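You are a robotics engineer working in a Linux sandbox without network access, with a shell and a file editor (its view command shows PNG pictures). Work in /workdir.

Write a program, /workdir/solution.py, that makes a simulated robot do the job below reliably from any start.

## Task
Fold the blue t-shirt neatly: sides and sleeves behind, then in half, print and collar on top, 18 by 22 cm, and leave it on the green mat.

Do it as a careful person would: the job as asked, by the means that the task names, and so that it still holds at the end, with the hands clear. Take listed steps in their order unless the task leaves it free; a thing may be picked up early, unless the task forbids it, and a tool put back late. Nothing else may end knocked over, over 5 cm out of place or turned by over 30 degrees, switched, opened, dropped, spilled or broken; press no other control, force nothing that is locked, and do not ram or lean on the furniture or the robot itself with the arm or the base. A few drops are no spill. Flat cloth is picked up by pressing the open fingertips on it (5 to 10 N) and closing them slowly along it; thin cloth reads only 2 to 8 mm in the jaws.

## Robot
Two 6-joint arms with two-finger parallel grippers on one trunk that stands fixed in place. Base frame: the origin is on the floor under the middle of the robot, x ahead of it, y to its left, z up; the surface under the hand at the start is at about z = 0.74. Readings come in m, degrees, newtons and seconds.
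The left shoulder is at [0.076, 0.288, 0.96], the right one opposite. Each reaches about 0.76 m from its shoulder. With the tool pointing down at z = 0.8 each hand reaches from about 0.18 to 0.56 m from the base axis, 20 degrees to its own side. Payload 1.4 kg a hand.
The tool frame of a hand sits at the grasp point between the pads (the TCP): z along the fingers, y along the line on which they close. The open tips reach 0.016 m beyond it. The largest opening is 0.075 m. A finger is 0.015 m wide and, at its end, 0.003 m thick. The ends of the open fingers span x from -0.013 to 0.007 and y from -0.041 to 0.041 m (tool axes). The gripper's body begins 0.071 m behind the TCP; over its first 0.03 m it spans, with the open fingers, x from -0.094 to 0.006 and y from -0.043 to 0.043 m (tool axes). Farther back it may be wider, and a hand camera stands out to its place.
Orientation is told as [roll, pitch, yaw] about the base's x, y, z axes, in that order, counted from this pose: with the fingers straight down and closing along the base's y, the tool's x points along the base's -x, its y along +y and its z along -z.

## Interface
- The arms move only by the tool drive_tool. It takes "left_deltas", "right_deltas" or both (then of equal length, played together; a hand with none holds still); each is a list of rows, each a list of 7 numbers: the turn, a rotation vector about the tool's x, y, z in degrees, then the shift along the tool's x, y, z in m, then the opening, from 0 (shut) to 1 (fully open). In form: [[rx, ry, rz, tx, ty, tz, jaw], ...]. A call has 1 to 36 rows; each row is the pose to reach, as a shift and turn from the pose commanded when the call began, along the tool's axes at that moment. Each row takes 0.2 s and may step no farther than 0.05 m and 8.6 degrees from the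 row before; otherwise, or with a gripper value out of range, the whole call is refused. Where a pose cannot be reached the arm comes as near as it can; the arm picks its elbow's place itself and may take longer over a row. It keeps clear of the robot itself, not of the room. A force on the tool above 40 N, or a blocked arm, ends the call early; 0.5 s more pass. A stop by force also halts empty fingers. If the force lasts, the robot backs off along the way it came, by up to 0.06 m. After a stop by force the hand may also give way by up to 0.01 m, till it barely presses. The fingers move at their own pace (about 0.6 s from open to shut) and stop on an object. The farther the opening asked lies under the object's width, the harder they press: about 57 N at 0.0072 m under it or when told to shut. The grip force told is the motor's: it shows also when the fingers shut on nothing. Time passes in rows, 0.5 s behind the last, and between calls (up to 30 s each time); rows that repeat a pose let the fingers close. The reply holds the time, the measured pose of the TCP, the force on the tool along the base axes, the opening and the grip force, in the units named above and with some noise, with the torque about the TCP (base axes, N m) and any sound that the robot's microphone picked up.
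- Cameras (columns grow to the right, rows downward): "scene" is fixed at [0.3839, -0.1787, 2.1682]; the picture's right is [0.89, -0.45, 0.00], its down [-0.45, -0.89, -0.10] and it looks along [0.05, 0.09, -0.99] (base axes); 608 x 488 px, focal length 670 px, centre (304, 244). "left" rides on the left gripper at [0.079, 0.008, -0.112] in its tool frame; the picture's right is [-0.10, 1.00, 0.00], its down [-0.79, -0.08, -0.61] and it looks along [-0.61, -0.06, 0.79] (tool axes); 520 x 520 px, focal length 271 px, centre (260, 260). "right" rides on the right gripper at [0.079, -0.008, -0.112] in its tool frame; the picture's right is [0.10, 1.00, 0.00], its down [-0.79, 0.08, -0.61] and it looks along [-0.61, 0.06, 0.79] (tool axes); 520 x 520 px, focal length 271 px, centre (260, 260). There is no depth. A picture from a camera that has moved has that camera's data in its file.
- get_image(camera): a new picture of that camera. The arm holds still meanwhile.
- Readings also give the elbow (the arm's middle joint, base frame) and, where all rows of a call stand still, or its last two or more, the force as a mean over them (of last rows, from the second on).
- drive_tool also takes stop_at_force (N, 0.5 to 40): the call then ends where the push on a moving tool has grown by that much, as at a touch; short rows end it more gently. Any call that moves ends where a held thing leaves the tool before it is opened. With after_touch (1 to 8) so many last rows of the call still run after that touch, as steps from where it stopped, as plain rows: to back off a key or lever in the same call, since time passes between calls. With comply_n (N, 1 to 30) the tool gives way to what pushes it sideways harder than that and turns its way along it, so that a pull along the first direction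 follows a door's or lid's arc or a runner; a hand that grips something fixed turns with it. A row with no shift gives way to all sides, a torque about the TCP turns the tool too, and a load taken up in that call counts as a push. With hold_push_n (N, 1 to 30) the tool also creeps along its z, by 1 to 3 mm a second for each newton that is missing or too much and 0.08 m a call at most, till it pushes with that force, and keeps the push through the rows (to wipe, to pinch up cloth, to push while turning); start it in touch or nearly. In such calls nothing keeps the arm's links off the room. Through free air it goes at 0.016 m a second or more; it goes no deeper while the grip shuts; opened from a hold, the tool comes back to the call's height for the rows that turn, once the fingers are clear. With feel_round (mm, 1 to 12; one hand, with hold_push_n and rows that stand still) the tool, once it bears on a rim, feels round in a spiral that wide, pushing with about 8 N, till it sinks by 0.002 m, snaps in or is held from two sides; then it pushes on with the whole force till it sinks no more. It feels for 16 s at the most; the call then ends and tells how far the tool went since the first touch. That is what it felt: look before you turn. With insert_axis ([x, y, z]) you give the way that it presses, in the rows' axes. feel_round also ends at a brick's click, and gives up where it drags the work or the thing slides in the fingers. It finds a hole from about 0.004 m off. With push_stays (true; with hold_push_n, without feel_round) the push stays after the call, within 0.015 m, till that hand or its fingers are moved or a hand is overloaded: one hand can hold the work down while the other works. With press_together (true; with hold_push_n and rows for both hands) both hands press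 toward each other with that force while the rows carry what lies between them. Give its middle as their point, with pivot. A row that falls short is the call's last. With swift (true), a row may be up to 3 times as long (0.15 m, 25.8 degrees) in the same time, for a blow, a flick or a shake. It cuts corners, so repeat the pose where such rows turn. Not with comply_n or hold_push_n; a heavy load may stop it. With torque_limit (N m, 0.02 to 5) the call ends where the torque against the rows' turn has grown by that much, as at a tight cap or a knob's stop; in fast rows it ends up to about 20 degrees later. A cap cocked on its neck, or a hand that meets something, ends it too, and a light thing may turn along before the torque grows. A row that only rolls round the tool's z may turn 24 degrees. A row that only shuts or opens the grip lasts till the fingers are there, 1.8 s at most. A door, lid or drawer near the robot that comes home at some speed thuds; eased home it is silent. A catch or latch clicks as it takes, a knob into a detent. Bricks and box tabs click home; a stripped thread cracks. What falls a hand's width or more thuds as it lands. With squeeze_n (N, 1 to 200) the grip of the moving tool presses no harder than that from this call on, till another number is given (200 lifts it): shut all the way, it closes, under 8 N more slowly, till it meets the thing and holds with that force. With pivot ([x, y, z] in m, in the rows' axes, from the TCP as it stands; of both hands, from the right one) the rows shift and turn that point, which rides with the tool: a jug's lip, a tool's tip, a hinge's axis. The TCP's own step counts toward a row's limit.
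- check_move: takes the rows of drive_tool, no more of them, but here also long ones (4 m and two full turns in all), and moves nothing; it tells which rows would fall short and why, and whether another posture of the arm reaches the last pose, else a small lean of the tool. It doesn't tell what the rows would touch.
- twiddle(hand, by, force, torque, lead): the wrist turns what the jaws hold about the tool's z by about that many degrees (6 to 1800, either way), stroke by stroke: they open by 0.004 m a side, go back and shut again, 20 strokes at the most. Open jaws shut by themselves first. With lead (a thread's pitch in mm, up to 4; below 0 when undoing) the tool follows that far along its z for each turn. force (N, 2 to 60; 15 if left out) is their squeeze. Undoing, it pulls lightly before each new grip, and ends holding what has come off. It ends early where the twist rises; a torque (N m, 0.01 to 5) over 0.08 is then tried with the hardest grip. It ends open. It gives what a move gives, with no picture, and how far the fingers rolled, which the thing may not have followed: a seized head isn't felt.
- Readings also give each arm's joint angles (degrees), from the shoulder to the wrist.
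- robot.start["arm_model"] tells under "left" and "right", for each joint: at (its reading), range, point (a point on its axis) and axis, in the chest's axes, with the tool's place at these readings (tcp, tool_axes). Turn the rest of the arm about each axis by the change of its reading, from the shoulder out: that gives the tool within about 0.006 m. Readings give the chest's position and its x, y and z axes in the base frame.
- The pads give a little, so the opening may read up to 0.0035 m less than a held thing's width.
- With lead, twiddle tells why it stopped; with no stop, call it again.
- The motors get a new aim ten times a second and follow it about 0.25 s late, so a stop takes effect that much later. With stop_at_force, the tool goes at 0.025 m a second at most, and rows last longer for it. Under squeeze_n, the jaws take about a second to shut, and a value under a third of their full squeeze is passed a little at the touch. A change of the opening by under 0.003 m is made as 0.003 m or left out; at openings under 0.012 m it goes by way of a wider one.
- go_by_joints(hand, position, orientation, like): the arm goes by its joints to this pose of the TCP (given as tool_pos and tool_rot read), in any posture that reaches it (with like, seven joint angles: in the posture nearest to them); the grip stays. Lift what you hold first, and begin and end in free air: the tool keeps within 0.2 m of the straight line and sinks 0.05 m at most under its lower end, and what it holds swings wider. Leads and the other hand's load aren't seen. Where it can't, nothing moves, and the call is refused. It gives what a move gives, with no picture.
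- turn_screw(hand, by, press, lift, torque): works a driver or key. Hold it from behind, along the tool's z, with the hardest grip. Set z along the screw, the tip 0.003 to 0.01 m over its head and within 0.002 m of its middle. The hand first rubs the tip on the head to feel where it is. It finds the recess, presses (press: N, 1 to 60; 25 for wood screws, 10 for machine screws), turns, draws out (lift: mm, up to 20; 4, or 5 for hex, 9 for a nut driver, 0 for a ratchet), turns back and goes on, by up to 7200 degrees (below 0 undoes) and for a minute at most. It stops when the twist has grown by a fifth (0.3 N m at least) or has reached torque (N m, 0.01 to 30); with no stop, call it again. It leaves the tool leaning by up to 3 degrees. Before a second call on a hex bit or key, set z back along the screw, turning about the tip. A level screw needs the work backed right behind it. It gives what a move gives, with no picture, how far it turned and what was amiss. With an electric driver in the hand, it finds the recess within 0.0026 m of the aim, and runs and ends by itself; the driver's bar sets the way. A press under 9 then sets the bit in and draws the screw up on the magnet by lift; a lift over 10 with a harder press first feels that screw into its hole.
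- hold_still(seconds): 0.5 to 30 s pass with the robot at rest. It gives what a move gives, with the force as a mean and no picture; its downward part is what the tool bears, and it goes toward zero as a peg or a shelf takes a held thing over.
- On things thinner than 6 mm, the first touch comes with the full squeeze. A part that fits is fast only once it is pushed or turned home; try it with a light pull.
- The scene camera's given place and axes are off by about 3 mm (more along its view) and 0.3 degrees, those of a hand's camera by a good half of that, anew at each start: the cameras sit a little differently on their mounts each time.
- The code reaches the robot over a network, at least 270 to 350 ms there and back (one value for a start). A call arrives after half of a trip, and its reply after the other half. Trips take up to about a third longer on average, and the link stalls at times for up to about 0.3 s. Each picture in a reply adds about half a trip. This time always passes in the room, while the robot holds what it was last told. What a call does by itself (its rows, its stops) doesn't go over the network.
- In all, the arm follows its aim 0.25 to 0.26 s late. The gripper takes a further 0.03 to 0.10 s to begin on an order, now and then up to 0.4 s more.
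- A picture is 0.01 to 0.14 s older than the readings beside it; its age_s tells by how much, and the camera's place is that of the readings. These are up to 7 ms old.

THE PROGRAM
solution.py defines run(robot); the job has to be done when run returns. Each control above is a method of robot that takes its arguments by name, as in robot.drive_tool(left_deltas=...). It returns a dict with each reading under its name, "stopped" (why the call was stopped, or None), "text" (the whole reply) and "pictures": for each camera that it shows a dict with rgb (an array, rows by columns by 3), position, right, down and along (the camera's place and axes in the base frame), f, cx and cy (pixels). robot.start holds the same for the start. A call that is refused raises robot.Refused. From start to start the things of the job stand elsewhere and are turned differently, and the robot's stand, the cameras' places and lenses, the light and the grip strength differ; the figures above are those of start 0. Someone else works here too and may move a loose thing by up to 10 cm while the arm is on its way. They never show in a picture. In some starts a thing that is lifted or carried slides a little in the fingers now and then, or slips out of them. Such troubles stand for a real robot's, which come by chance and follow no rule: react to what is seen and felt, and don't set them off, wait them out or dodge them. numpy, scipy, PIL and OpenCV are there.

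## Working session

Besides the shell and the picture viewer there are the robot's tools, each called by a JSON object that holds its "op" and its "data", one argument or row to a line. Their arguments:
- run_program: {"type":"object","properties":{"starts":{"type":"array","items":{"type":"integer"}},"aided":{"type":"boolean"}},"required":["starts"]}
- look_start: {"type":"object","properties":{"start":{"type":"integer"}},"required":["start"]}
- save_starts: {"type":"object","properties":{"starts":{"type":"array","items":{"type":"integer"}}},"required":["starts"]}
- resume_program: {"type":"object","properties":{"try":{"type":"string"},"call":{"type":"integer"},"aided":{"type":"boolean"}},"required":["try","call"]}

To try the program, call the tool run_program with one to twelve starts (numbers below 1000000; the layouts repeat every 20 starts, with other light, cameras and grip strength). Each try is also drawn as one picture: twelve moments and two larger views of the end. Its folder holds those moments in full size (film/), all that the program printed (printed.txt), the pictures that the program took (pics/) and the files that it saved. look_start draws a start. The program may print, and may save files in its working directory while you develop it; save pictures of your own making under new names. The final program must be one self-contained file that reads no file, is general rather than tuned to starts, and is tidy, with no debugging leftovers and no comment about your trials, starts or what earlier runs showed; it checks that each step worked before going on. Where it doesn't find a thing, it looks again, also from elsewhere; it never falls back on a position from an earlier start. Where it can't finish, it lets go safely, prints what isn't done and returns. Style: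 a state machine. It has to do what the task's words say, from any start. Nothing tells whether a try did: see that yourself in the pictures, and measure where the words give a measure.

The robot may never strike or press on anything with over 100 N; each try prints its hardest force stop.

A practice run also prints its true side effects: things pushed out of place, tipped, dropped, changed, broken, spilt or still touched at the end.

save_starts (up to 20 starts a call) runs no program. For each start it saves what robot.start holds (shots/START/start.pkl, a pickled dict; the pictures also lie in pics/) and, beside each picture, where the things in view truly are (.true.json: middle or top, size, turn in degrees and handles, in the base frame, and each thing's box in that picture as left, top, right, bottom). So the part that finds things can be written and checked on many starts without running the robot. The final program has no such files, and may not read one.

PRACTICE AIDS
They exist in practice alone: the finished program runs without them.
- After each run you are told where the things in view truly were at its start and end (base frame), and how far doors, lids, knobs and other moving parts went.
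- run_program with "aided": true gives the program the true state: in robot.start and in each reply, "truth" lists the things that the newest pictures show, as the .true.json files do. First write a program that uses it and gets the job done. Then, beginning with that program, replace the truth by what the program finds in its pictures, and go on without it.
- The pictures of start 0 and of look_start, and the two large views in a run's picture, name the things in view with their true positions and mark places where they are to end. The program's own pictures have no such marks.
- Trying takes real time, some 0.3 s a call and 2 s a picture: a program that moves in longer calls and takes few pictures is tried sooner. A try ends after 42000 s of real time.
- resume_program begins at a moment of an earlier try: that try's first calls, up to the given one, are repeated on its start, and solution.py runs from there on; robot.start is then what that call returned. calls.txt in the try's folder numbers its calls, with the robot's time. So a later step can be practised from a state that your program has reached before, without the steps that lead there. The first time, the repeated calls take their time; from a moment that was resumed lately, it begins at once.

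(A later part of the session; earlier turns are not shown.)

```bash
cd /workdir && cat src/c_motion.py
```

```text
# ---------------------------------------------------------------- moving

# A pose is an array: the fingertips' x, y, z, the hand's yaw, the way the fingers lean
# (degrees toward x and toward y) and the gap between them.
XY, Z, YAW, LEAN, GAP = slice(0, 2), 2, 3, slice(4, 6), 6
DOWN = np.diag([-1.0, 1.0, -1.0])
TIP = np.array([-0.003, 0, 0.016])
OPENING = 0.075
HOVER_Z, TRAVEL_Z = 0.778, 0.83
LINK_RADIUS, WRIST_LEVER = 0.05, 0.18
# Balls (tool x, y, z, radius) round camera, gripper and wrist, to keep off the robot's front.
HULL = np.array([(0.079, 0, -0.112, 0.02), (-0.094, 0.043, -0.085, 0.006),
                 (-0.094, -0.043, -0.085, 0.006), (0, 0, -0.09, 0.051), (0, 0, -0.19, 0.051)])
FRONT_X, FRONT_Y = 0.167, 0.45
FINGER = np.array([(x, y, z) for back, wide, z in ((-0.013, 0.003, 0.016), (-0.06, 0.029, -0.058),
                                                   (-0.06, 0.029, -0.072))
                   for x in (back, 0.007) for y in (0, wide)])
PALM = np.array(list(itertools.product((0.009, -0.05), (-0.05, 0.05), (-0.065, -0.14))))


def pose(place, z, yaw, lean=(0, 0), gap=0.0):
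    return np.array([*place, z, yaw, *lean, gap], float)


def changed(old, part, value):
    new = old.copy()
    new[part] = value
    return new


def shifted(old, across, up=0):
    return old + np.r_[across, up, 0, 0, 0, 0]


def leaning(lean):
    return Rotation.from_rotvec([lean[1], -lean[0], 0], degrees=True).as_matrix()


def orientation(of):
    return leaning(of[LEAN]) @ Rotation.from_euler("z", of[YAW], degrees=True).as_matrix() @ DOWN


def hull(of):
    return of[:3] + (HULL[:, :3] - TIP) @ orientation(of).T


def overhang(of):
    """How far the lowest corner of the fingertips lies under their middle."""
    return abs(orientation(of)[2, :2]) @ [0.01, of[GAP] / 2]


def choose(options, room):
    """Of each hand's possible lists of poses, the earliest that keep the arms `room` apart."""
    balls = [[np.array([hand.balls(p) for p in poses]) for poses in lists]
             for hand, lists in options.items()]
    for picks in sorted(itertools.product(*map(range, map(len, balls))), key=sum):
        if len(picks) == 2:
            one, other = balls[0][picks[0]][:, :, None], balls[1][picks[1]][:, None]
            apart = np.linalg.norm(one[..., :3] - other[..., :3], axis=-1)
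            if (apart - one[..., 3] - other[..., 3]).min() < room:
                continue
        return {hand: lists[pick] for (hand, lists), pick in zip(options.items(), picks)}
    return None


class Hand:
    """One arm: its geometry, what it reads, and what it was last told."""

    def __init__(self, name, start):
        self.name, self.side = name, 1 if name == "left" else -1
        self.wrist_error = np.zeros(3)
        model, chest = start["arm_model"][name], np.array(start["chest position"])
        points, axes = np.array(model["point"]) + chest, np.array(model["axis"], float)
        tool = np.array(model["tool_axes"]).T
        wrist = points[6] + axes[6] * ((points[5] - points[6]) @ axes[6])
        self.base = points[0][:2]
        self.wrist = tool.T @ (wrist - model["tcp"] - chest)
        out = unit(wrist[:2] - self.base)
        chain = np.array([((p[:2] - self.base) @ out, p[2]) for p in (*points[[1, 3, 4]], wrist)])
        links = np.diff(chain, axis=0)
        self.shoulder, self.lengths = chain[0], np.hypot(*links.T)
        slopes = np.array([bearing(link) for link in links])
        pitch, roll = self._pitch_and_roll(out, tool)
        self.last_link = slopes[2] - pitch
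        self.roll_sign = np.sign(axes[6] @ tool[:, 2])
        self.zeros = np.array(model["at"])[[3, 4, 6]] - [*-np.diff(slopes), self.roll_sign * roll]
        self.read(start)
        self.take_over()

    @staticmethod
    def _pitch_and_roll(out, tool):
        pitch = bearing((tool[:2, 2] @ out, tool[2, 2]))
        cosine, sine = heading(pitch)
        across = np.r_[-sine * out, cosine]
        return pitch, bearing((-tool[:, 0] @ across, tool[:, 1] @ across))

    def wrist_axes(self, tcp, tool):
        out = unit((tcp + tool @ self.wrist)[:2] - self.base)
        sideways = np.array([-out[1], out[0], 0])
        return np.array([sideways, unit(np.cross(sideways, tool[:, 2])), tool[:, 2]])

    def error(self, tcp, tool):
        """The turn and the shift from the hand as it is read to the hand as it truly lies."""
        turn = self.wrist_error @ self.wrist_axes(tcp, tool)
        return (Rotation.from_rotvec(turn).as_matrix(),
                WRIST_LEVER * np.cross(turn, tool[:, 2] - DOWN[:, 2]))

    def read(self, reply):
        self.tcp = np.array(reply[self.name + "_tool_pos"])
        self.tool = Rotation.from_euler("xyz", reply[self.name + "_tool_rot"],
                                        degrees=True).as_matrix() @ DOWN
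        self.gap = reply[self.name + "_finger_gap"]
        self.force = np.array(reply[self.name + "_contact_force"])

    @property
    def measured(self):
        turn, shift = self.error(self.tcp, self.tool)
        tool = turn @ self.tool
        fingers = tool[:, 2]
        lean = heading(bearing(fingers)) * np.degrees(np.arccos(np.clip(-fingers[2], -1, 1)))
        tip = self.tcp + shift + tool @ TIP
        yaw = self.unwound(bearing((leaning(lean).T @ tool @ DOWN)[:, 0]), tip[:2])
        return pose(tip[:2], tip[2], yaw, lean, self.gap)

    def take_over(self, gap=None):
        """Go on from where the hand is, as the robot does after a call that ended early."""
        self.command = self.tcp, self.tool
        self.aim = changed(self.measured, GAP, self.gap if gap is None else gap)

    def find_creep(self):
        """A held push shifts the command along the fingers; the risen hand tells how far."""
        fingers = self.tool[:, 2]
        shift = fingers * (self.measured[Z] + 0.005 - self.aim[Z]) / fingers[2]
        self.aim = shifted(self.aim, shift[XY], shift[Z])
        self.command = self.command[0] + shift, self.command[1]

    def unwound(self, yaw, place):
        outward = bearing(place - self.base)
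        return outward + wrap(yaw - outward)

    def as_command(self, target):
        tool = orientation(target)
        tcp = target[:3] - tool @ TIP
        turn, shift = self.error(tcp, tool)
        return tcp - shift, turn.T @ tool

    def row(self, aim, tcp, tool):
        """A row of drive_tool that leads from the present command to another."""
        here, axes = self.command
        return [*Rotation.from_matrix(axes.T @ tool).as_rotvec(degrees=True).tolist(),
                *(axes.T @ (tcp - here)).tolist(), float(np.clip(aim[GAP] / OPENING, 0, 1))]

    def _solve(self, target):
        """The angles of elbow, wrist bend and wrist roll for a pose, and points along the arm."""
        tcp, tool = self.as_command(target)
        wrist = tcp + tool @ self.wrist
        outward = wrist[:2] - self.base
        pitch, roll = self._pitch_and_roll(unit(outward), tool)
        upper, fore, last = self.lengths
        wrist = np.array([np.hypot(*outward), wrist[2]])
        span = wrist - self.shoulder - last * heading(pitch + self.last_link)
        cosine = (span @ span - upper ** 2 - fore ** 2) / (2 * upper * fore)
        bend = np.degrees(np.arccos(np.clip(cosine, -1, 1)))
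        slope = bearing(span) + bearing([upper, 0] + fore * heading(bend))
        angles = [bend, slope - bend - pitch - self.last_link, self.roll_sign * roll]
        chain = np.vstack([self.shoulder + np.linspace(upper * heading(slope), span, 7),
                           wrist + 0.06 * heading(pitch + 90)])
        points = np.c_[self.base + chain[:, :1] * unit(outward), chain[:, 1]]
        return wrap(self.zeros + angles), points

    def joints(self, target):
        return self._solve(target)[0]

    def balls(self, target):
        """Balls (x, y, z, radius) round forearm, wrist and hand at a pose."""
        arm = self._solve(target)[1]
        return np.vstack([np.c_[arm, [LINK_RADIUS] * len(arm)], np.c_[hull(target), HULL[:, 3]]])

    def reaches(self, target, margin=0):
        elbow, bend, roll = self.joints(target)
        return elbow > 32 + 2 * margin and abs(bend) < 85 - margin and abs(roll) < 115 - margin

    @staticmethod
    def intrusion(target):
        """How far the hand would stand into the robot's front."""
        balls = hull(target)
        ahead = abs(balls[:, 1]) - HULL[:, 3] < FRONT_Y
        return np.max((FRONT_X + HULL[:, 3] - balls[:, 0]) * ahead, initial=0)

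    def eased(self, target):
        """The pose, leant, turned and shifted outward as far as the arm needs for it."""
        target = target.copy()
        for _ in range(60):
            if self.reaches(target):
                target[0] += self.intrusion(target)
                return target
            outward = target[XY] - self.base
            if abs(self.joints(target)[2]) >= 115:
                target[YAW] -= np.sign(target[YAW] - bearing(outward))
            else:
                target[LEAN] += unit(outward)
        raise Trouble("a place is out of reach")

    def give(self, place):
        """How far the soft arm gives, in m for each N that it presses down there."""
        return 0.011 * np.sum((place - self.base) ** 2)

    def trail(self, place, way):
        """How far pressed fingertips that slide that way stay outward of their aim."""
        outward = unit(place - self.base)
        return 0.024 * (1 - outward @ way / (np.linalg.norm(way) + 0.001)) * outward

    def can_press(self, target):
        deepest = TABLE_Z - 7 * self.give(target[XY])
        return (abs(target[YAW] - bearing(target[XY] - self.base)) < 150
                and target[0] > 0.215 and not self.intrusion(target)
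                and all(self.reaches(changed(target, Z, z), 3) for z in (deepest, HOVER_Z)))

    def postures(self, places, yaws, turns, leans, gap, tilt=(0, 0)):
        """The ways to press at places, both fingertips level but for `tilt`; most upright first."""
        ways = {}
        for turn in turns:
            along = np.asarray(yaws, float) + turn
            along += self.unwound(along[0], places[0]) - along[0]
            poses = [{lean: pose(place, CLOTH_Z, yaw, lean * heading(yaw) + tilt, gap)
                      for lean in leans} for place, yaw in zip(places, along)]
            usable = [[lean for lean in leans if self.can_press(at[lean])] for at in poses]
            for wish in leans if all(usable) else ():
                picks = tuple(min(here, key=lambda lean: abs(lean - wish)) for here in usable)
                ways[picks, turn] = [at[lean] for at, lean in zip(poses, picks)]
        return [ways[key] for key in sorted(ways, key=lambda key: np.square(key[0]).sum())]


class Arms:
    """Both arms, moved together through poses."""

    def __init__(self, robot):
        self.robot = robot
        self.left, self.right = self.hands = [Hand(name, robot.start) for name in ("left", "right")]

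    def move(self, paths, step=0.045, settle=0, **options):
        """Take hands through their lists of poses, in rows no longer than `step`."""
        hands = list(paths)
        rows, last = [], np.array([hand.aim for hand in hands])
        for waypoint in zip(*paths.values()):
            goal = np.array([hand.eased(target) for hand, target in zip(hands, waypoint)])
            way = goal - last
            count = max(1, int(np.ceil(max(np.linalg.norm(way[:, :3], axis=1).max() / step,
                                           np.linalg.norm(way[:, 3:6], axis=1).max() / 7.5))))
            for k in range(1, count + 1):
                rows.append([hand.eased(p) for hand, p in zip(hands, last + way * k / count)])
            last = goal
        self._play(hands, rows + rows[-1:] * settle, options)

    @staticmethod
    def _commands(hands, rows):
        """The rows as (aims, commands), split where a step would be too long for the robot."""
        steps = [([hand.aim for hand in hands], [hand.command for hand in hands])]
        for row in rows:
            ways = [(a, b[0] - a[0], Rotation.from_matrix(a[1].T @ b[1]).as_rotvec())
                    for a, b in zip(steps[-1][1], map(Hand.as_command, hands, row))]
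            count = 1 + int(max(max(np.linalg.norm(shift) / 0.049, np.linalg.norm(turn) / 0.148)
                                for _, shift, turn in ways))
            for t in np.arange(1, count + 1) / count:
                commands = [(tcp + t * shift, tool @ Rotation.from_rotvec(t * turn).as_matrix())
                            for (tcp, tool), shift, turn in ways]
                steps.append((row, commands))
        return steps[1:]

    def _play(self, hands, rows, options):
        steps, shortfall = self._commands(hands, rows), 0
        while steps:
            batch = steps[:36]
            reply = self.robot.drive_tool(**options, **{
                hand.name + "_deltas": [hand.row(aims[k], *commands[k]) for aims, commands in batch]
                for k, hand in enumerate(hands)})
            for hand in self.hands:
                hand.read(reply)
            short = re.search(r"row (\d+): [^;]*; short by ([\d.]+) m", reply["text"])
            if short:
                batch, shortfall = batch[:int(short[1])], shortfall + float(short[2])
            if reply["stopped"] or shortfall > 0.04:
                for hand in hands:
                    hand.take_over(0.0 if hand.aim[GAP] == 0 else None)
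                reason = reply["stopped"] or "a hand could not reach its pose"
                raise (Slip if "left the tool" in reason else Trouble)(reason)
            for hand, aim, command in zip(hands, *batch[-1]):
                hand.aim, hand.command = aim, command
            steps = steps[len(batch):]

    def hover(self, targets):
        """Bring hands up, across, and down to just above their poses on the table."""
        self.move({hand: [changed(hand.aim, Z, max(hand.aim[Z], TRAVEL_Z)),
                          changed(target, Z, TRAVEL_Z), changed(target, Z, HOVER_Z)]
                   for hand, target in targets.items()}, settle=1)

    def press(self, targets, push):
        """From hovering, ease the fingertips down and press them on the cloth with `push` N."""
        paths = {}
        for hand, target in targets.items():
            lag = changed(hand.aim - hand.measured, GAP, 0)
            lag[Z] += overhang(target)
            heights = 0.018, 0.01, 0.006, 0.002, -0.001, -0.6 * push * hand.give(target[XY])
            paths[hand] = [changed(target, Z, target[Z] + height) + lag for height in heights]
        self.move(paths, step=0.014)
        self.move({hand: [hand.aim] for hand in targets}, settle=4, hold_push_n=push)

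    def wipe(self, paths, push):
        """Take pressing hands along their paths, and make up for what they trail behind."""
        aims = {}
        for hand, poses in paths.items():
            level = hand.aim[Z] + push * hand.give(hand.aim[XY])
            ways = np.gradient(np.array(poses)[:, XY], axis=0)
            aims[hand] = [shifted(changed(p, Z, level), -hand.trail(p[XY], way),
                                  -push * hand.give(p[XY])) for p, way in zip(poses, ways)]
        self.move(aims, step=0.013, settle=1, hold_push_n=push)
        for _ in range(2):
            lags = {hand: poses[-1][XY] - hand.measured[XY] for hand, poses in paths.items()}
            if max(map(np.linalg.norm, lags.values())) < 0.008:
                break
            self.move({hand: [shifted(hand.aim, lag)] for hand, lag in lags.items()},
                      step=0.013, settle=1, hold_push_n=push)

    def shut(self, inward, push):
        """Close the pressed fingers slowly, so that the tip on the cloth stays where it is."""
        paths = {}
        for hand, way in inward.items():
            stretch = 0.6 * push * hand.give(hand.aim[XY]) * unit(hand.aim[XY] - hand.base)
            change = np.r_[0.35 * hand.aim[GAP] * way - stretch, -0.0015, 0, 0, 0, -hand.aim[GAP]]
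            paths[hand] = [hand.aim + t * change for t in np.arange(1, 7) / 6]
        try:
            self.move(paths, settle=1, hold_push_n=push)
        except Slip:
            pressed = {hand: shifted(hand.aim, (0, 0), -push * hand.give(hand.aim[XY]))
                       for hand in paths}
            self.move({hand: [changed(aim, GAP, 0)] for hand, aim in pressed.items()}, settle=2)

    def release(self, hands, stroke=(0, 0)):
        """Open the fingers, stroke the cloth's end down the way it is to fall, and rise."""
        self.move({hand: [changed(hand.aim, GAP, 0.03)] for hand in hands})
        self.move({hand: [shifted(hand.aim, stroke), shifted(hand.aim, stroke, 0.05)]
                   for hand in hands}, step=0.025)

    def rise(self, hands, height, push):
        """Stop pressing, and raise the fingertips by `height` from where they are."""
        paths = {}
        for hand in hands:
            here = changed(hand.aim, XY, hand.measured[XY])
            unloaded = hand.aim[Z] + push * hand.give(here[XY]) + 0.008
            paths[hand] = [changed(here, Z, unloaded), changed(here, Z, unloaded + height)]
        self.move(paths, step=0.02)
        for hand in hands:
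            hand.find_creep()

    def park(self):
        """Swing both arms out of the scene camera's way."""
        paths = {hand: [changed(hand.aim, Z, max(hand.aim[Z], TRAVEL_Z)),
                        pose((0.30, 0.38 * hand.side), 0.93, 45 * hand.side, gap=0.04),
                        pose((0.20, 0.53 * hand.side), 0.96, 45 * hand.side, gap=0.04)]
                 for hand in self.hands}
        paths = {hand: path for hand, path in paths.items()
                 if np.linalg.norm(hand.aim[:3] - path[-1][:3]) > 0.03}
        if paths:
            self.move(paths, step=0.048)
        for hand in paths:
            if np.linalg.norm(hand.aim[:3] - hand.measured[:3]) > 0.02:
                hand.take_over()

    def overlook(self):
        """Hold both hand cameras high over the table, and give their views."""
        self.move({hand: [pose((0.29, 0.22 * hand.side), 0.96, 0, gap=OPENING)]
                   for hand in self.hands}, settle=1)
        return [self.view(hand) for hand in self.hands]

    def scene(self):
        return View(self.robot.get_image(camera="scene")["pictures"]["scene"])

    def view(self, hand, picture=None):
        """A hand camera's picture, with the camera where it truly lies."""
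        finger = FINGER + [0, hand.gap / 2, 0]
        view = View(picture or self.robot.get_image(camera=hand.name)["pictures"][hand.name],
                    [hand.tcp + part @ hand.tool.T for part in (finger, finger * [1, -1, 1], PALM)])
        turn, shift = hand.error(hand.tcp, hand.tool)
        view.position = hand.tcp + shift + turn @ (view.position - hand.tcp)
        view.axes = view.axes @ turn.T
        return view

    def calibrate(self, hand, view, shirt, mat):
        """Learn how the wrist lies off its readings, from the outlines of shirt and mat."""
        axes = hand.wrist_axes(hand.tcp, hand.tool)
        edges = []
        for pixels, outline in ((view.blue_edge, shirt), (view.green_edge, mat)):
            points, depth = view.on_table(pixels)
            edges.append((pixels[(depth < 0.7) & (abs(distance_outside(points, outline)) < 0.15)],
                          outline))

        def misfit(x):
            turn = Rotation.from_rotvec(x[:3] @ axes).as_matrix()
            position = hand.tcp + x[3:] + turn @ (view.position - hand.tcp)
            parts = []
            for pixels, outline in edges:
                points, depth = view.on_table(pixels, CLOTH_Z, turn, position)
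                parts.append(distance_outside(points, outline) / (0.0015 + 0.003 * depth))
            return np.concatenate(parts)

        x = robust_fit(misfit, np.array([0.06] * 3 + [0.01] * 3))
        fits = abs(misfit(x)) < 1.5
        if fits.sum() < 100 or fits.mean() < 0.7:
            return False
        hand.wrist_error += x[:3]
        hand.take_over()
        return True
```

```bash
cd /workdir && cat src/d_job.py
```

```text
# ---------------------------------------------------------------- the job

# The shirt starts print down. Its sides are folded in on top, its collar is turned toward the
# robot, and its shoulders are carried over to the hem, which brings print and collar up.
NEAR, FAR = -1, 1
UNFOLDED = 0.3, 0.3
HALF_WIDTH = WIDTH / 2 - 0.003
FAR_BULGE = 0.002, 0.006        # the second side lies on the first, and creases wider than aimed
TOLERANCE = 0.025
PINCH_N, SLIDE_N = 6, 3
LEANS = [0] + [sign * lean for lean in range(6, 43, 6) for sign in (1, -1)]
PINCH_TURNS = 90, -90, 102, -78, 78, -102, 112, -68, 68, -112
SLIDE_TURNS = 90, -90, 0, 180, 45, -45, 135, -135
BESIDE = 0.013                  # the outer fingertip stands this far beside the cloth
DEEPER = 0, 0.004, 0.008        # so much farther in goes each new pinch after an empty one

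# A stack of cloth: its height, the hand's tilt that sets one fingertip on it and the other on
# the table, and the least gap that the jaws read when they hold all of it.
Layers = collections.namedtuple("Layers", "height tilt least_gap")
SINGLE = Layers(0.003, 3.5, 0.001)
SHOULDER = Layers(0.005, 4.5, 0.0018)
PACKAGE = Layers(0.008, 14, 0.0037)

# A side's two ends: where they are taken, how deep, and between which v they are looked for.
SLEEVE = (0.256, 0.337), 0.021, (0.27, 0.48)
HEM = (0.1655, 0.018), 0.023, (0.012, 0.05)

# The shoulders are taken this far from the sides and this deep, the jaws toed in by that angle.
# The hands lean apart to make room for each other, and leave some slack between them.
SHOULDER_INSET, SHOULDER_DEPTH, SHOULDER_TOE = 0.018, 0.033, 10
SHOULDER_LEANS, SHOULDER_SLACK = (28, 32, 36, 40), 0.008
# They rise this high, let go this high and this short of the hem, and stroke the collar down.
HALF_TOP, HALF_END, HALF_SHORT, HALF_STROKE = 0.12, 0.035, 0.035, 0.03
# The folded shirt is drawn by a side edge; its upper half is laid back for what it then slides.
PACKAGE_DEPTH, PACKAGE_LIFT, PACKAGE_SHEAR = 0.036, 0.028, 0.008

# A place on the cloth's edge, in the shirt's frame: the point, the way out of the cloth in
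# degrees, how far in the inner fingertip goes, the outline, and how far off that may be in u, v.
Spot = collections.namedtuple("Spot", "edge outward depth outline layers doubt",
                              defaults=[SINGLE, (0.015, 0.015)])
Grip = collections.namedtuple("Grip", "pose depth frame")


class State(enum.Enum):
    FIND = "find the shirt and the mat"
    LOOK = "see how the shirt lies"
    SQUARE = "slide the shirt to where its near side can be taken"
    FOLD_NEAR = "fold the near side and sleeve behind"
    DRAW_IN = "slide the shirt to where its far side can be taken"
    FOLD_FAR = "fold the far side and sleeve behind"
    TURN = "turn the collar toward the robot"
    FOLD_HALF = "fold the shirt in half"
    TO_MAT = "lay the folded shirt on the mat"
    CHECK = "check the folded shirt"
    DONE = "done"


def arc(start, end, top):
    """Poses from start to end, over an arc that rises to the height `top`."""
    poses = []
    for angle in np.linspace(0, np.pi, 15)[2:]:
        foot = start[Z] if angle < np.pi / 2 else end[Z]
        between = start + (end - start) * (1 - np.cos(angle)) / 2
        poses.append(changed(between, Z, foot + max(top - foot, 0) * np.sin(angle)))
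    return poses


class Job:
    """The state machine. Every action ends in LOOK, which sees what it did and picks the next."""

    def __init__(self, robot):
        self.robot, self.arms = robot, Arms(robot)
        self.left, self.right = self.arms.hands
        self.sight = self.shirt = self.mat = self.mat_corners = self.size = None
        self.outline = self.silhouette = SHIRT
        self.creases = {NEAR: UNFOLDED, FAR: UNFOLDED}
        self.side_in_work, self.halving, self.empty_pinches = None, False, 0
        self.to_do = [State.FOLD_NEAR, State.FOLD_FAR, State.FOLD_HALF, State.TO_MAT]

    def run(self):
        state, visits = State.FIND, collections.Counter()
        while state is not State.DONE:
            visits[state] += 1
            if visits[state] > (30 if state is State.LOOK else 6):
                self.give_up(state)
                return
            try:
                state = getattr(self, state.name.lower())()
            except (Trouble, self.robot.Refused) as trouble:
                print(f"While trying to {state.value}: {trouble}. Looking again.")
                self.let_go()
                state = State.LOOK if self.shirt else State.FIND

    # ------------------------------------------------------------ states

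    def find(self):
        pictures = self.robot.start["pictures"]
        if self.sight is None and self.find_flat(Sight(View(pictures["scene"]))):
            views = [self.arms.view(hand, pictures[hand.name]) for hand in self.arms.hands]
            unknown = self.calibrate(self.arms.hands, views)
        elif self.find_flat(self.survey()):
            unknown = self.arms.hands
        else:
            raise Trouble("no shirt lies spread out")
        if unknown:
            self.calibrate(unknown, self.arms.overlook())
        return State.LOOK

    def look(self):
        self.sight = self.survey()
        self.mat, self.mat_corners = self.sight.mat()
        box, size = box_round(self.sight.cloth, self.shirt.angle)
        if self.halving and size.max() < 1.5 * LENGTH:
            self.shirt, self.size, self.outline = box, size, rectangle(*size)
            on_mat = distance_outside(box.world(self.outline), self.mat_corners).max() < -0.002
            self.to_do = [] if on_mat else [State.TO_MAT]
            return State.CHECK if on_mat else State.TO_MAT
        self.fit_shirt()
        self.silhouette = self.shirt.local(self.sight.silhouette(self.shirt.world(self.outline)))
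        loose = [fold for side, fold in ((NEAR, State.FOLD_NEAR), (FAR, State.FOLD_FAR))
                 if self.loose_ends(side)]
        self.to_do = loose + [State.FOLD_HALF, State.TO_MAT]
        if State.FOLD_NEAR in loose:
            return State.FOLD_NEAR if self.side_spots(NEAR) else State.SQUARE
        if State.FOLD_FAR in loose:
            return State.FOLD_FAR if self.side_spots(FAR) else State.DRAW_IN
        return State.FOLD_HALF if self.shoulder_spots() else State.TURN

    def square(self):
        """Flat cloth buckles where it is pushed, so each hand goes on the side that leads."""
        goal = self.clear_of_mat(Frame((0.495, -0.08), 0), 0.04)
        top, hem = np.sign(self.shirt.local(goal.world([(0, 0.33), (0, 0.035)]))[:, 0])
        self.slide([((0.08 * top, 0.33), (0.03 * hem, 0.035)), ((0.05 * top, 0.33), (0, 0.035)),
                    ((0.05 * top, 0.33), (-0.06, 0.035))], goal)
        return State.LOOK

    def fold_near(self):
        self.fold_side(NEAR, (HALF_WIDTH, HALF_WIDTH))
        return State.LOOK

    def draw_in(self):
        goal = self.clear_of_mat(Frame((0.305, -0.08), 2), 0.035)
        self.slide([((-0.045, 0.36), (-0.045, 0.05))], goal, gap=0.03)
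        return State.LOOK

    def fold_far(self):
        near = np.clip(self.creases[NEAR], HALF_WIDTH - 0.01, HALF_WIDTH + 0.012)
        self.fold_side(FAR, 2 * HALF_WIDTH - near - FAR_BULGE)
        return State.LOOK

    def turn(self):
        goal = self.clear_of_mat(Frame((0.683, 0), 90), 0.015)
        self.slide([((0.02, 0.38), (-0.02, 0.13)), ((0.02, 0.38), (-0.02, 0.17))], goal,
                   height=0.748, margin=0.015)
        return State.LOOK

    def fold_half(self):
        spots = self.shoulder_spots()
        arcs = self.half_arcs(spots, self.pinch(spots, SHOULDER_LEANS))
        self.halving = True
        if self.carry(arcs, short=2):
            self.arms.move({hand: [self.over_hem(hand, poses[-1])] for hand, poses in arcs.items()},
                           step=0.02, settle=1)
        self.arms.release(arcs, -HALF_STROKE * self.shirt.v)
        return State.LOOK

    def to_mat(self):
        """Draw the folded shirt by the edge that faces the mat, taken in line with its middle."""
        hand, quarters = self.right, round(wrap(self.shirt.angle - self.mat.angle) / 90)
        goal = Frame(self.mat.origin, self.mat.angle + 90 * quarters)
        across, along = self.shirt.local(goal.origin)
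        side, in_line = np.sign(across), 0.06 * along / max(abs(across), 0.01)
        edge = np.array([side * self.size[0] / 2, np.clip(in_line - 0.01, -0.04, 0.03)])
        spot = Spot(edge, 90 - 90 * side, PACKAGE_DEPTH, self.outline, PACKAGE, (0.015, 0.0005))
        grip = self.pinch({hand: spot})[hand]
        held = side * (HALF_WIDTH - 0.008), grip.frame.local(grip.pose[XY])[1]
        start = changed(grip.pose, Z, TABLE_Z + PACKAGE_LIFT)
        end = changed(start, XY, goal.world(held) + grip.frame.origin - self.shirt.origin)
        end[YAW] += wrap(goal.angle - self.shirt.angle)
        self.arms.move({hand: [start, end]}, step=0.015, settle=1)
        end[XY] += np.clip(end[XY] - hand.measured[XY], -0.03, 0.03)
        self.arms.move({hand: [changed(end, Z, TABLE_Z + 0.02)]}, step=0.01, settle=1)
        self.arms.release([hand])
        return State.LOOK

    def check(self):
        width, length = 100 * self.size
        print(f"The folded shirt lies on the mat and measures {width:.1f} by {length:.1f} cm.")
        if abs(self.size - (WIDTH, LENGTH)).max() > TOLERANCE:
            print("Not done: it is not of the size asked for.")
        if not self.sight.shows_print(self.shirt.world(self.outline)):
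            print("Not done: its print does not show on top.")
        return State.DONE

    def let_go(self):
        """Lower and release whatever the hands hold."""
        shut = [hand for hand in self.arms.hands if hand.aim[GAP] == 0]
        if shut:
            with contextlib.suppress(Trouble, self.robot.Refused):
                self.arms.move({hand: [changed(hand.aim, Z, min(hand.aim[Z], TABLE_Z + 0.04))]
                                for hand in shut}, step=0.02)
            with contextlib.suppress(Trouble, self.robot.Refused):
                self.arms.release(shut)

    def give_up(self, state):
        self.let_go()
        with contextlib.suppress(Trouble, self.robot.Refused):
            self.arms.park()
        print(f"Gave up trying to {state.value}.")
        print("Not done: " + "; ".join(step.value for step in self.to_do) + ".")

    # ------------------------------------------------------------ where things are

    def survey(self):
        """Look with the arms out of the way; failing that, also with the hands' cameras."""
        self.arms.park()
        scene = self.arms.scene()
        sight = Sight(scene)
        if not sight.shows_both:
            sight = Sight(scene, *self.arms.overlook())
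        if not sight.shows_both:
            raise Trouble("the shirt or the mat is not in sight")
        return sight

    def find_flat(self, sight):
        """Take the places of the spread shirt and the mat from a sight, if it shows them."""
        self.sight = sight
        if not sight.shows_both:
            return False
        _, frame, _ = sight.match(lambda: SHIRT, range(-180, 180, 5))
        covered = drawn(frame.world(SHIRT))
        if area(sight.blue & covered) < 0.35 * area(covered):
            return False
        self.shirt, (self.mat, self.mat_corners) = frame, sight.mat()
        return True

    def calibrate(self, hands, views):
        """Calibrate the hands' wrists; gives those whose views did not do for it."""
        return [hand for hand, view in zip(self.arms.hands, views) if hand in hands
                and not self.arms.calibrate(hand, view, self.shirt.world(SHIRT), self.mat_corners)]

    def fit_shirt(self):
        """Find the shirt anew, and with it the crease of the side that was last worked on."""
        side, angles = self.side_in_work, self.shirt.angle + np.arange(-30, 31, 5)
        if side is None:
            _, self.shirt, _ = self.sight.match(lambda: self.outline, angles)
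            return
        best = 0
        for guess in ((HALF_WIDTH, HALF_WIDTH), (HALF_WIDTH, 0.24), (0.2, 0.07), UNFOLDED):
            share, frame, more = self.sight.match(
                lambda *more: with_creases({**self.creases, side: np.add(guess, more)}),
                angles, (0.02, 0.02))
            if share >= best:
                best, self.shirt, crease = share, frame, np.add(guess, more)
            if share > 0.9:
                break
        self.creases[side], self.side_in_work = crease, None
        self.outline = with_creases(self.creases)

    def loose_ends(self, side):
        """A side's ends that still stick out: the left hand's sleeve, the right hand's hem."""
        (u, v), outward, ends = self.silhouette.T, 90 - 90 * side, {}
        for hand, (corner, depth, (low, high)) in ((self.left, SLEEVE), (self.right, HEM)):
            corner = np.multiply(corner, (side, 1))
            beyond = self.silhouette[(side * u > HALF_WIDTH + 0.035) & (low < v) & (v < high)]
            if distance_outside(corner[None], self.outline)[0] < 0.003:
                ends[hand] = Spot(corner, outward, depth, self.outline)
            elif len(beyond):
                farthest = beyond[np.argmax(side * beyond[:, 0])]
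                ends[hand] = Spot(farthest, outward, depth, self.silhouette)
        return ends

    def side_spots(self, side):
        """The loose ends of a side, each with a hand that reaches it."""
        ends = self.loose_ends(side)
        ways = [ends]
        if len(ends) == 1 or self.halving:
            ways += [{hand: spot} for spot in ends.values() for hand in self.arms.hands]
        return next((spots for spots in ways if self.plan_pinch(spots)), None)

    def shoulder_spots(self):
        """The two shoulders, if the hands can take them and carry them to the hem."""
        (u, v), spots = self.silhouette.T, {}
        if abs(wrap(self.shirt.angle - 90)) > 12 or v.max() < 0.38:
            return None
        for hand in self.arms.hands:
            corner = np.max(hand.side * u[v > 0.37])
            end = v[hand.side * u > corner - 0.013].max()
            edge = np.array([hand.side * (corner - SHOULDER_INSET), np.clip(end, 0.41, 0.432)])
            spots[hand] = Spot(edge, 90 - hand.side * SHOULDER_TOE, SHOULDER_DEPTH,
                               self.silhouette, SHOULDER)
        plan = self.plan_pinch(spots, SHOULDER_LEANS)
        if not plan:
            return None
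        arcs = self.half_arcs(spots, {hand: Grip(target, SHOULDER_DEPTH, self.shirt)
                                      for hand, target in plan.items()})
        leans = [np.hypot(*hand.eased(poses[-1])[LEAN]) for hand, poses in arcs.items()]
        return spots if max(leans) < 52 else None

    def half_arcs(self, spots, grips):
        """The ways of the hands that hold the shoulders, over to the hem."""
        u, v = self.silhouette.T
        hem = u[v < v.min() + 0.06]
        middle = (hem.min() + hem.max()) / 2
        middle -= PACKAGE_SHEAR * np.sign(self.shirt.local(self.mat.origin)[0])
        apart = spots[self.left].edge[0] - spots[self.right].edge[0] - SHOULDER_SLACK
        arcs = {}
        for hand, grip in grips.items():
            place = self.shirt.world((middle + hand.side * apart / 2, grip.depth + HALF_SHORT))
            end = changed(changed(grip.pose, XY, place), Z, TABLE_Z + HALF_END)
            arcs[hand] = arc(changed(grip.pose, Z, TABLE_Z + 0.015), end, TABLE_Z + HALF_TOP)
        return arcs

    def over_hem(self, hand, end):
        """The end of a hand's arc, shifted to where its camera now sees the hem's corner."""
        corner = Spot(np.array([hand.side * HALF_WIDTH, 0]), -90, 0, self.silhouette, SHOULDER)
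        shift = self.relocate(hand, self.shirt, corner).origin - self.shirt.origin
        return shifted(end, shift + hand.aim[XY] - hand.measured[XY])

    def clear_of_mat(self, frame, margin):
        """The frame, shifted to the left as far as the shirt needs to keep off the mat's rim."""
        overlap = self.mat_corners[:, 1].max() + margin - frame.world(self.outline)[:, 1].min()
        return Frame(frame.origin + (0, max(overlap, 0)), frame.angle)

    def arrive(self, targets):
        """Hover over the targets, and make sure that nothing was moved meanwhile."""
        self.arms.hover(targets)
        if self.sight.has_moved(self.arms.scene()):
            raise Trouble("the shirt or the mat has been moved")

    def relocate(self, hand, frame, spot):
        """The shirt's frame as a hand's own camera sees it round a spot."""
        view = self.arms.view(hand)
        points = frame.local(view.on_table(view.blue_edge, TABLE_Z + spot.layers.height)[0])
        points = points[np.linalg.norm(points - spot.edge, axis=1) < 0.09]
        if len(points) < 15:
            return frame
        shift = shift_onto(points, spot.outline, np.array(spot.doubt))
        return Frame(frame.world(shift), frame.angle)

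    # ------------------------------------------------------------ handling cloth

    def plan_pinch(self, spots, apart=None):
        """Poses with one fingertip on the cloth and one beside it; `apart` gives leans apart."""
        options = {}
        for hand, spot in spots.items():
            angle, gap = self.shirt.angle + spot.outward, spot.depth + BESIDE
            place = self.shirt.world(spot.edge) + heading(angle) * (gap / 2 - spot.depth)
            turns, leans = ([90 * hand.side], apart) if apart else (PINCH_TURNS, LEANS)
            options[hand] = hand.postures([place], [angle], turns, leans, gap,
                                          -spot.layers.tilt * heading(angle))
        plan = choose(options, 0.02)
        return plan and {hand: poses[0] for hand, poses in plan.items()}

    def pinch(self, spots, apart=None):
        """Take the cloth at its spots. While one hand holds on, an empty one tries again."""
        grips = {}
        for deeper in DEEPER[min(self.empty_pinches, len(DEEPER) - 1):]:
            aimed = {hand: spot._replace(depth=spot.depth + deeper) for hand, spot in spots.items()}
            plan = self.plan_pinch(aimed, apart)
            if not plan:
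                self.empty_pinches = 0
                raise Trouble("the cloth's edge is out of reach")
            targets = {hand: target for hand, target in plan.items() if hand not in grips}
            (self.arms.hover if grips else self.arrive)(targets)
            grips.update(self.take(targets, aimed))
            empty = [hand for hand in spots if hand.gap < spots[hand].layers.least_gap]
            if not empty:
                self.empty_pinches = 0
                return grips
            self.arms.release(empty)
            grips = {hand: grip for hand, grip in grips.items() if hand not in empty}
            if not grips:
                break
        self.empty_pinches += 1
        raise Trouble("the fingers did not get hold of the cloth")

    def take(self, targets, spots):
        """From hovering, press the fingertips down astride the cloth's edge, shut them and rise."""
        frames = {hand: self.relocate(hand, self.shirt, spots[hand]) for hand in targets}
        targets = {hand: shifted(target, frames[hand].origin - self.shirt.origin, -0.002)
                   for hand, target in targets.items()}
        self.arms.press(targets, PINCH_N)
        depths, inward = {}, {}
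        for hand in targets:
            spot = spots[hand]
            inward[hand] = -heading(self.shirt.angle + spot.outward)
            edge = self.relocate(hand, frames[hand], spot).world(spot.edge)
            depth = (hand.measured[XY] - edge) @ inward[hand] + hand.gap / 2
            depths[hand] = np.clip(depth, spot.depth - 0.007, spot.depth + 0.007)
        self.arms.shut(inward, PINCH_N)
        grips = {hand: Grip(changed(changed(target, XY, hand.measured[XY]), GAP, 0), depths[hand],
                            frames[hand]) for hand, target in targets.items()}
        self.arms.rise(targets, 0.008, PINCH_N)
        return grips

    def carry(self, arcs, short=0):
        """Carry held cloth along its arcs, but for `short` last poses; tells whether it held.

        After a slip the hands go on to the end if they are past the top, or else back."""
        try:
            self.arms.move({hand: poses[:len(poses) - short] for hand, poses in arcs.items()},
                           step=0.027, settle=1)
            return True
        except Slip:
            print("The cloth slipped out of a hand.")
        hand, poses = max(arcs.items(), key=lambda item: np.ptp(item[1], axis=0)[XY].max())
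        at = int(np.argmin([np.linalg.norm(p[:3] - hand.measured[:3]) for p in poses]))
        rest = slice(at, None) if at > len(poses) / 2 else slice(at, None, -1)
        self.arms.move({hand: poses[rest] for hand, poses in arcs.items()}, step=0.027, settle=1)
        return False

    def fold_side(self, side, crease):
        """Fold a side in along a line that runs at u = `crease`, at the hem and the shoulder."""
        spots, arcs = self.side_spots(side), {}
        grips = self.pinch(spots)
        self.side_in_work, outward = side, side * self.shirt.u
        for hand, grip in grips.items():
            u, v = spots[hand].edge
            flap = side * u - grip.depth - np.interp(v, (0, SIDE_LENGTH), crease)
            start = changed(grip.pose, Z, TABLE_Z + 0.006)
            end = pose(start[XY] - outward * (1.67 * flap + 0.021), TABLE_Z + 0.031, start[YAW],
                       10 * outward)
            arcs[hand] = arc(start, end, start[Z] + 0.85 * flap)
        self.carry(arcs)
        self.arms.release(arcs)

    def plan_slide(self, contacts, goal, margin, gap):
        """Each hand's poses on the way of the shirt to a goal, or None."""
        middle = np.mean(contacts, 0)
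        frames = [self.shirt] + [self.clear_of_mat(self.shirt.toward(goal, share, middle), margin)
                                 for share in np.arange(1, 7) / 6]
        angles = [frame.angle for frame in frames]
        return choose({hand: hand.postures([frame.world(contact) for frame in frames], angles,
                                           SLIDE_TURNS, LEANS, gap)
                       for hand, contact in zip(self.arms.hands, contacts)}, 0.03)

    def slide(self, contacts, goal, height=0.744, margin=0.01, gap=0.05):
        """Slide the shirt toward a goal under both hands, on the first contacts that serve."""
        for share, pair in itertools.product((1, 0.6, 0.3), contacts):
            stop = self.shirt.toward(goal, share, np.mean(pair, 0))
            plan = self.plan_slide(pair, stop, margin, gap)
            if plan:
                break
        else:
            raise Trouble("the hands cannot reach along the way")
        starts = {hand: changed(poses[0], Z, height) for hand, poses in plan.items()}
        self.arrive(starts)
        self.arms.press(starts, SLIDE_N)
        self.arms.wipe(plan, SLIDE_N)
        self.shirt = stop
        self.arms.rise(plan, 0.05, SLIDE_N)


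def run(robot):
    Job(robot).run()
```

```bash
cd /workdir && cat src/b_vision.py && cat dev/build.sh dev/devlog.py dev/hooks.py
```

```text
# ---------------------------------------------------------------- seeing

MAP_CORNER, MAP_CELL, MAP_SHAPE = np.array([0.04, -0.72]), 0.002, (460, 760)
MAP_POINTS = MAP_CORNER + MAP_CELL * np.dstack(np.indices(MAP_SHAPE))


def cleaned(mask, size=3):
    return cv2.morphologyEx(mask.astype(np.uint8), cv2.MORPH_OPEN, np.ones((size, size))) > 0


def largest_patch(mask):
    """The largest connected patch of a mask, with its holes filled."""
    contours, _ = cv2.findContours(mask.astype(np.uint8), cv2.RETR_EXTERNAL, cv2.CHAIN_APPROX_NONE)
    patch = np.zeros(mask.shape, np.uint8)
    if contours:
        cv2.drawContours(patch, [max(contours, key=cv2.contourArea)], -1, 1, -1)
    return patch > 0


def grown(mask, distance):
    return cv2.distanceTransform((~mask).astype(np.uint8), cv2.DIST_L2, 3) * MAP_CELL <= distance


def area(mask):
    return mask.sum() * MAP_CELL ** 2


def drawn(polygon):
    """A polygon on the table, as a mask of the map."""
    mask = np.zeros(MAP_SHAPE, np.uint8)
    cells = np.round((polygon - MAP_CORNER)[:, ::-1] / MAP_CELL * 16).astype(np.int32)
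    return cv2.fillPoly(mask, [cells], 1, shift=4) > 0


def box_round(mask, angle):
    """The smallest rectangle round a mask of the map: its frame, nearest to `angle`, and size."""
    middle, size, turn = cv2.minAreaRect(MAP_POINTS[mask].astype(np.float32))
    quarters = round(wrap(angle - turn) / 90)
    return Frame(middle, wrap(turn + 90 * quarters)), np.array(size[::-1] if quarters % 2 else size)


class View:
    """One picture, sorted by colour, and the camera that took it."""

    def __init__(self, picture, gripper=()):
        """`gripper` lists the convex parts of a hand that stand in its own camera's way."""
        self.position = np.array(picture["position"], float)
        self.axes = np.array([picture[name] for name in ("right", "down", "along")], float)
        self.focal, self.centre = picture["f"], np.array([picture["cx"], picture["cy"]])
        logs = np.log(cv2.GaussianBlur(picture["rgb"].astype(np.float32), (0, 0), 0.8) + 8)
        red, green, blue = logs.transpose(2, 0, 1)
        self.green = cleaned((green - (red + blue) / 2 > 0.2) & (green - red > 0.15)
                             & (green - blue > 0.1))
        self.blue = cleaned(blue - red > 0.22) & ~self.green
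        self.hidden = np.zeros(self.blue.shape, np.uint8)
        for part in gripper:
            cv2.fillConvexPoly(self.hidden, cv2.convexHull(self.pixels(part).astype(np.int32)), 1)
        self.hidden = cv2.dilate(self.hidden, np.ones((9, 9))) > 0
        self.blue_edge, self.green_edge = (self._edge(mask, green, 0.8 if gripper else 0.15)
                                           for mask in (self.blue, self.green))

    def _edge(self, mask, brightness, darker):
        """Pixels where a mask ends on the table, and not at a dark part of the robot."""
        rows, columns = np.nonzero(mask[:, 1:] != mask[:, :-1])
        across = np.c_[columns + 1.0, rows + 0.5]
        rows, columns = np.nonzero(mask[1:] != mask[:-1])
        pixels = np.vstack([across, np.c_[columns + 0.5, rows + 1.0]])
        pixels = pixels[((pixels > 6) & (pixels < np.array(mask.shape[::-1]) - 6)).all(1)]
        pixels = np.random.default_rng(0).permutation(pixels)[::3]
        down, right = np.gradient(cv2.GaussianBlur(mask.astype(np.float32), (0, 0), 2))
        columns, rows = pixels.astype(int).T
        inward = np.c_[right[rows, columns], down[rows, columns]]
        inward /= np.linalg.norm(inward, axis=1, keepdims=True) + 1e-9
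        inside, *outside = (map_coordinates(brightness, (pixels + step * inward).T[::-1], order=0,
                                            mode="nearest") for step in (5, -5, -14))
        return pixels[(np.max(outside, 0) > inside - darker) & ~self.hidden[rows, columns]]

    def pixels(self, points):
        rays = (points - self.position) @ self.axes.T
        return self.centre + self.focal * rays[..., :2] / np.maximum(rays[..., 2:], 1e-3)

    def on_table(self, pixels, z=CLOTH_Z, turn=np.eye(3), position=None):
        """Where the rays through pixels meet the height z, and how far away that is."""
        position = self.position if position is None else position
        rays = np.c_[(pixels - self.centre) / self.focal, np.ones(len(pixels))] @ self.axes @ turn.T
        depth = (z - position[2]) / np.minimum(rays[:, 2], -1e-3)
        return position[:2] + depth[:, None] * rays[:, :2], depth

    def mapped(self, mask):
        """A mask of the picture as a mask of the map."""
        pixels = self.pixels(np.dstack([MAP_POINTS, np.full(MAP_SHAPE, CLOTH_Z)])) - 0.5
        return cv2.remap(mask.astype(np.float32), pixels.astype(np.float32), None,
                         cv2.INTER_LINEAR) > 0.5

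    def edge_points(self, pixels, patch):
        """The edge pixels that belong to a patch of the map, as points on the table."""
        points, _ = self.on_table(pixels)
        cells = np.round((points - MAP_CORNER) / MAP_CELL).astype(int)
        on_map = ((cells >= 0) & (cells < MAP_SHAPE)).all(1)
        rim = cv2.morphologyEx(patch.astype(np.uint8), cv2.MORPH_GRADIENT, np.ones((7, 7)))
        return points[on_map][rim[tuple(cells[on_map].T)] > 0]


def fit_outline(points, frame, outline_of, spread=()):
    """Move a frame, and set the sizes in outline_of(*sizes), so that it meets edge points."""
    middle = frame.local(points).mean(0)

    def moved(x):
        return Frame.through(middle, frame.world(middle) + x[:2], frame.angle + x[2])

    x = robust_fit(lambda x: distance_outside(moved(x).local(points), outline_of(*x[3:])) / 0.002,
                   np.array([0.03, 0.03, 6, *spread]))
    return moved(x), x[3:]


def shift_onto(points, outline, doubt):
    """The shift, of about the size `doubt`, that lays an outline onto edge points."""
    steps = np.array(list(itertools.product(np.linspace(-2.7, 2.7, 19), repeat=2)))
    misses = [abs(distance_outside(points[:60] - step * doubt, outline)) for step in steps]
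    costs = np.minimum(misses, 0.006).sum(1) / 0.004 + (steps ** 2).sum(1)
    rough = doubt * steps[costs.argmin()]
    return rough + robust_fit(lambda x: distance_outside(points - rough - x, outline) / 0.0015,
                              doubt / 3, (3, 1))


class Sight:
    """The shirt and the mat on the map of the table, from one or more views."""

    def __init__(self, *views):
        self.seen = np.any([view.mapped(~view.hidden) for view in views], 0)
        self.blue = np.any([view.mapped(view.blue) for view in views], 0)
        self.green = np.any([view.mapped(view.green) for view in views], 0)
        self.cloth, self.felt = largest_patch(self.blue), largest_patch(self.green)
        self.cloth_edge = np.vstack([v.edge_points(v.blue_edge, self.cloth) for v in views])
        self.mat_edge = np.vstack([v.edge_points(v.green_edge, self.felt) for v in views])
        self.shows_both = (min(area(self.cloth), area(self.felt)) > 0.015
                           and min(len(self.cloth_edge), len(self.mat_edge)) > 30)

    def mat(self):
        """The mat's frame and its corners."""
        frame, size = box_round(self.felt, 0)
        frame, more = fit_outline(self.mat_edge, frame, lambda *more: rectangle(*(size + more)),
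                                  (0.01, 0.01))
        return frame, frame.world(rectangle(*(size + more)))

    def silhouette(self, expected):
        """The cloth's outline; where it runs out of the picture, the expected one stands in."""
        whole = largest_patch(self.cloth | (drawn(expected) & grown(~self.seen, 0.006)))
        contours, _ = cv2.findContours(whole.astype(np.uint8), cv2.RETR_EXTERNAL,
                                       cv2.CHAIN_APPROX_NONE)
        return MAP_CORNER + MAP_CELL * contours[0][::3, 0, ::-1]

    def search(self, outline, angles):
        """The frame, roughly, in which an outline best covers the blue."""
        step = 4
        evidence = cv2.resize(np.where(self.blue, 1, -0.3 * self.seen).astype(np.float32), None,
                              fx=1 / step, fy=1 / step, interpolation=cv2.INTER_AREA)
        middle = (outline.min(0) + outline.max(0)) / 2
        size = int(np.linalg.norm(outline - middle, axis=1).max() / (step * MAP_CELL)) + 1
        best = -np.inf, None
        for angle in angles:
            cells = Frame.through(middle, (0, 0), angle).world(outline) / (step * MAP_CELL) + size
            stamp = cv2.fillPoly(np.zeros((2 * size + 1,) * 2, np.float32),
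                                 [np.round(cells[:, ::-1]).astype(np.int32)], 1)
            score = cv2.filter2D(evidence, -1, stamp, borderType=cv2.BORDER_CONSTANT)
            cell = np.array(np.unravel_index(score.argmax(), score.shape))
            if score.max() > best[0]:
                place = MAP_CORNER + MAP_CELL * (step * cell + (step - 1) / 2)
                best = score.max(), Frame.through(middle, place, angle)
        return best[1]

    def match(self, outline_of, angles, spread=()):
        """Fit outline_of(*sizes) to the cloth: the share of its edge met, the frame, the sizes."""
        rough = self.search(outline_of(*np.zeros(len(spread))), angles)
        frame, sizes = fit_outline(self.cloth_edge, rough, outline_of, spread)
        misses = distance_outside(frame.local(self.cloth_edge), outline_of(*sizes))
        return np.mean(abs(misses) < 0.006), frame, sizes

    def shows_print(self, corners):
        inside = ~grown(~drawn(corners), 0.015)
        return area(cleaned(inside & ~self.blue & ~self.green)) > 0.001

    def has_moved(self, view):
        """Whether a later view shows cloth or mat beside where they lay; arms only hide them."""
        beside = [view.mapped(now) & grown(then, 0.12) & ~grown(then, 0.006)
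                  for now, then in ((view.blue, self.cloth), (view.green, self.felt))]
        return any(area(cleaned(mask)) > 0.0015 for mask in beside)
#!/bin/bash
cd /workdir; cat src/a_geometry.py src/b_vision.py src/c_motion.py src/d_job.py "$@" > solution.py

# ---- development hooks
import time as _time
_log=open('log.txt','w')
def LOG(*a):
    _log.write(' '.join(np.array2string(np.asarray(x,float),precision=3,suppress_small=True,separator=',',max_line_width=999).replace(' ','') if isinstance(x,(np.ndarray,tuple)) else (f'{x:.4g}' if isinstance(x,float) else str(x)) for x in a)+'\n'); _log.flush()
class Spy:
    def __init__(s,robot): s.robot=robot; s.start=robot.start; s.n=0; s.truth=None; s.Refused=robot.Refused; s.t=0
    def __getattr__(s,name):
        def f(**kw):
            r=getattr(s.robot,name)(**kw); s.n+=1
            if name=='drive_tool':
                s.t=r['time_s']
                LOG(f"   #{s.n} t={r['time_s']} rows={len(kw.get('left_deltas') or kw.get('right_deltas'))}",*[f"{h[0]}:{r[h+'_tool_pos']}{r[h+'_tool_rot']} F{r[h+'_contact_force']} g{r[h+'_finger_gap']}".replace(', ',',') for h in ('left','right') if h+'_deltas' in kw],r['stopped'] or '',*[l for l in r['text'].split('\n') if 'reach' in l or 'sound' in l or 'heard' in l])
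            elif name=='get_image':
                t=r.get('truth'); t=t.get('things',t) if isinstance(t,dict) else t
                for x in t or []:
                    if 'neck' in x: s.truth=x
                x=s.truth
                LOG(f"   #{s.n} pic {kw['camera']}",*([str([x['own_corners'],x['neck'],x['top_z'],x['lies_open']]).replace(' ','')] if x and kw['camera']=='scene' else []))
            return r
        return f

def _hook(cls,name,after):
    f=getattr(cls,name)
    def g(s,*a,**k):
        r=f(s,*a,**k); after(s,r,*a,**k); return r
    setattr(cls,name,g)
def _look(s,r):
    d=distance_outside(s.shirt.local(s.sight.cloth_edge),s.outline)
    LOG('LOOK',s.shirt.origin,s.shirt.angle,'near',np.array(s.creases[-1]),'far',np.array(s.creases[1]),'in',float(np.mean(abs(d)<0.006)),'out',float(d.max()),'size',s.size if s.size is None else np.array(s.size),'mat',s.mat.origin,'->',r.name)
    if s.size is not None: LOG('  fill',float(area(s.sight.cloth)/np.prod(s.size)))
_hook(Job,'look',_look)
_hook(Job,'relocate',lambda s,r,hand,frame,spot:LOG('  seen',hand.name,frame.local(r.origin)))
def _take(s,r,targets,spots):
    for hand,g in r.items(): LOG('  TOOK',hand.name,'want',float(spots[hand].depth),'depth',float(g.depth),'gap',float(hand.gap),'at',g.frame.local(g.pose[XY]),'edge',spots[hand].edge,'pose',g.pose)
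_hook(Job,'take',_take)
_hook(Job,'plan_slide',lambda s,r,*a:r and LOG('SLIDE',*[p[k] for p in r.values() for k in (0,-1)]))
_hook(Arms,'calibrate',lambda s,r,hand,*a:LOG('cal',r,np.degrees(hand.wrist_error)))
_hook(Arms,'press',lambda s,r,t,p:[LOG('  pressed',h.name,h.measured) for h in t])
def _release(s,hands,*a,f=Arms.release):
    LOG('  RELEASE',*[h.measured for h in hands],*[h.aim[:3] for h in hands])
    if PICS:
        for h in hands: s.view(h)
    f(s,hands,*a)
Arms.release=_release
PICS=False
_print=print
def print(*a): _print(*a); LOG('PRINT',*a)
def run(robot):
    if 'vary' in globals(): vary(robot)
    Job(Spy(robot)).run()
```

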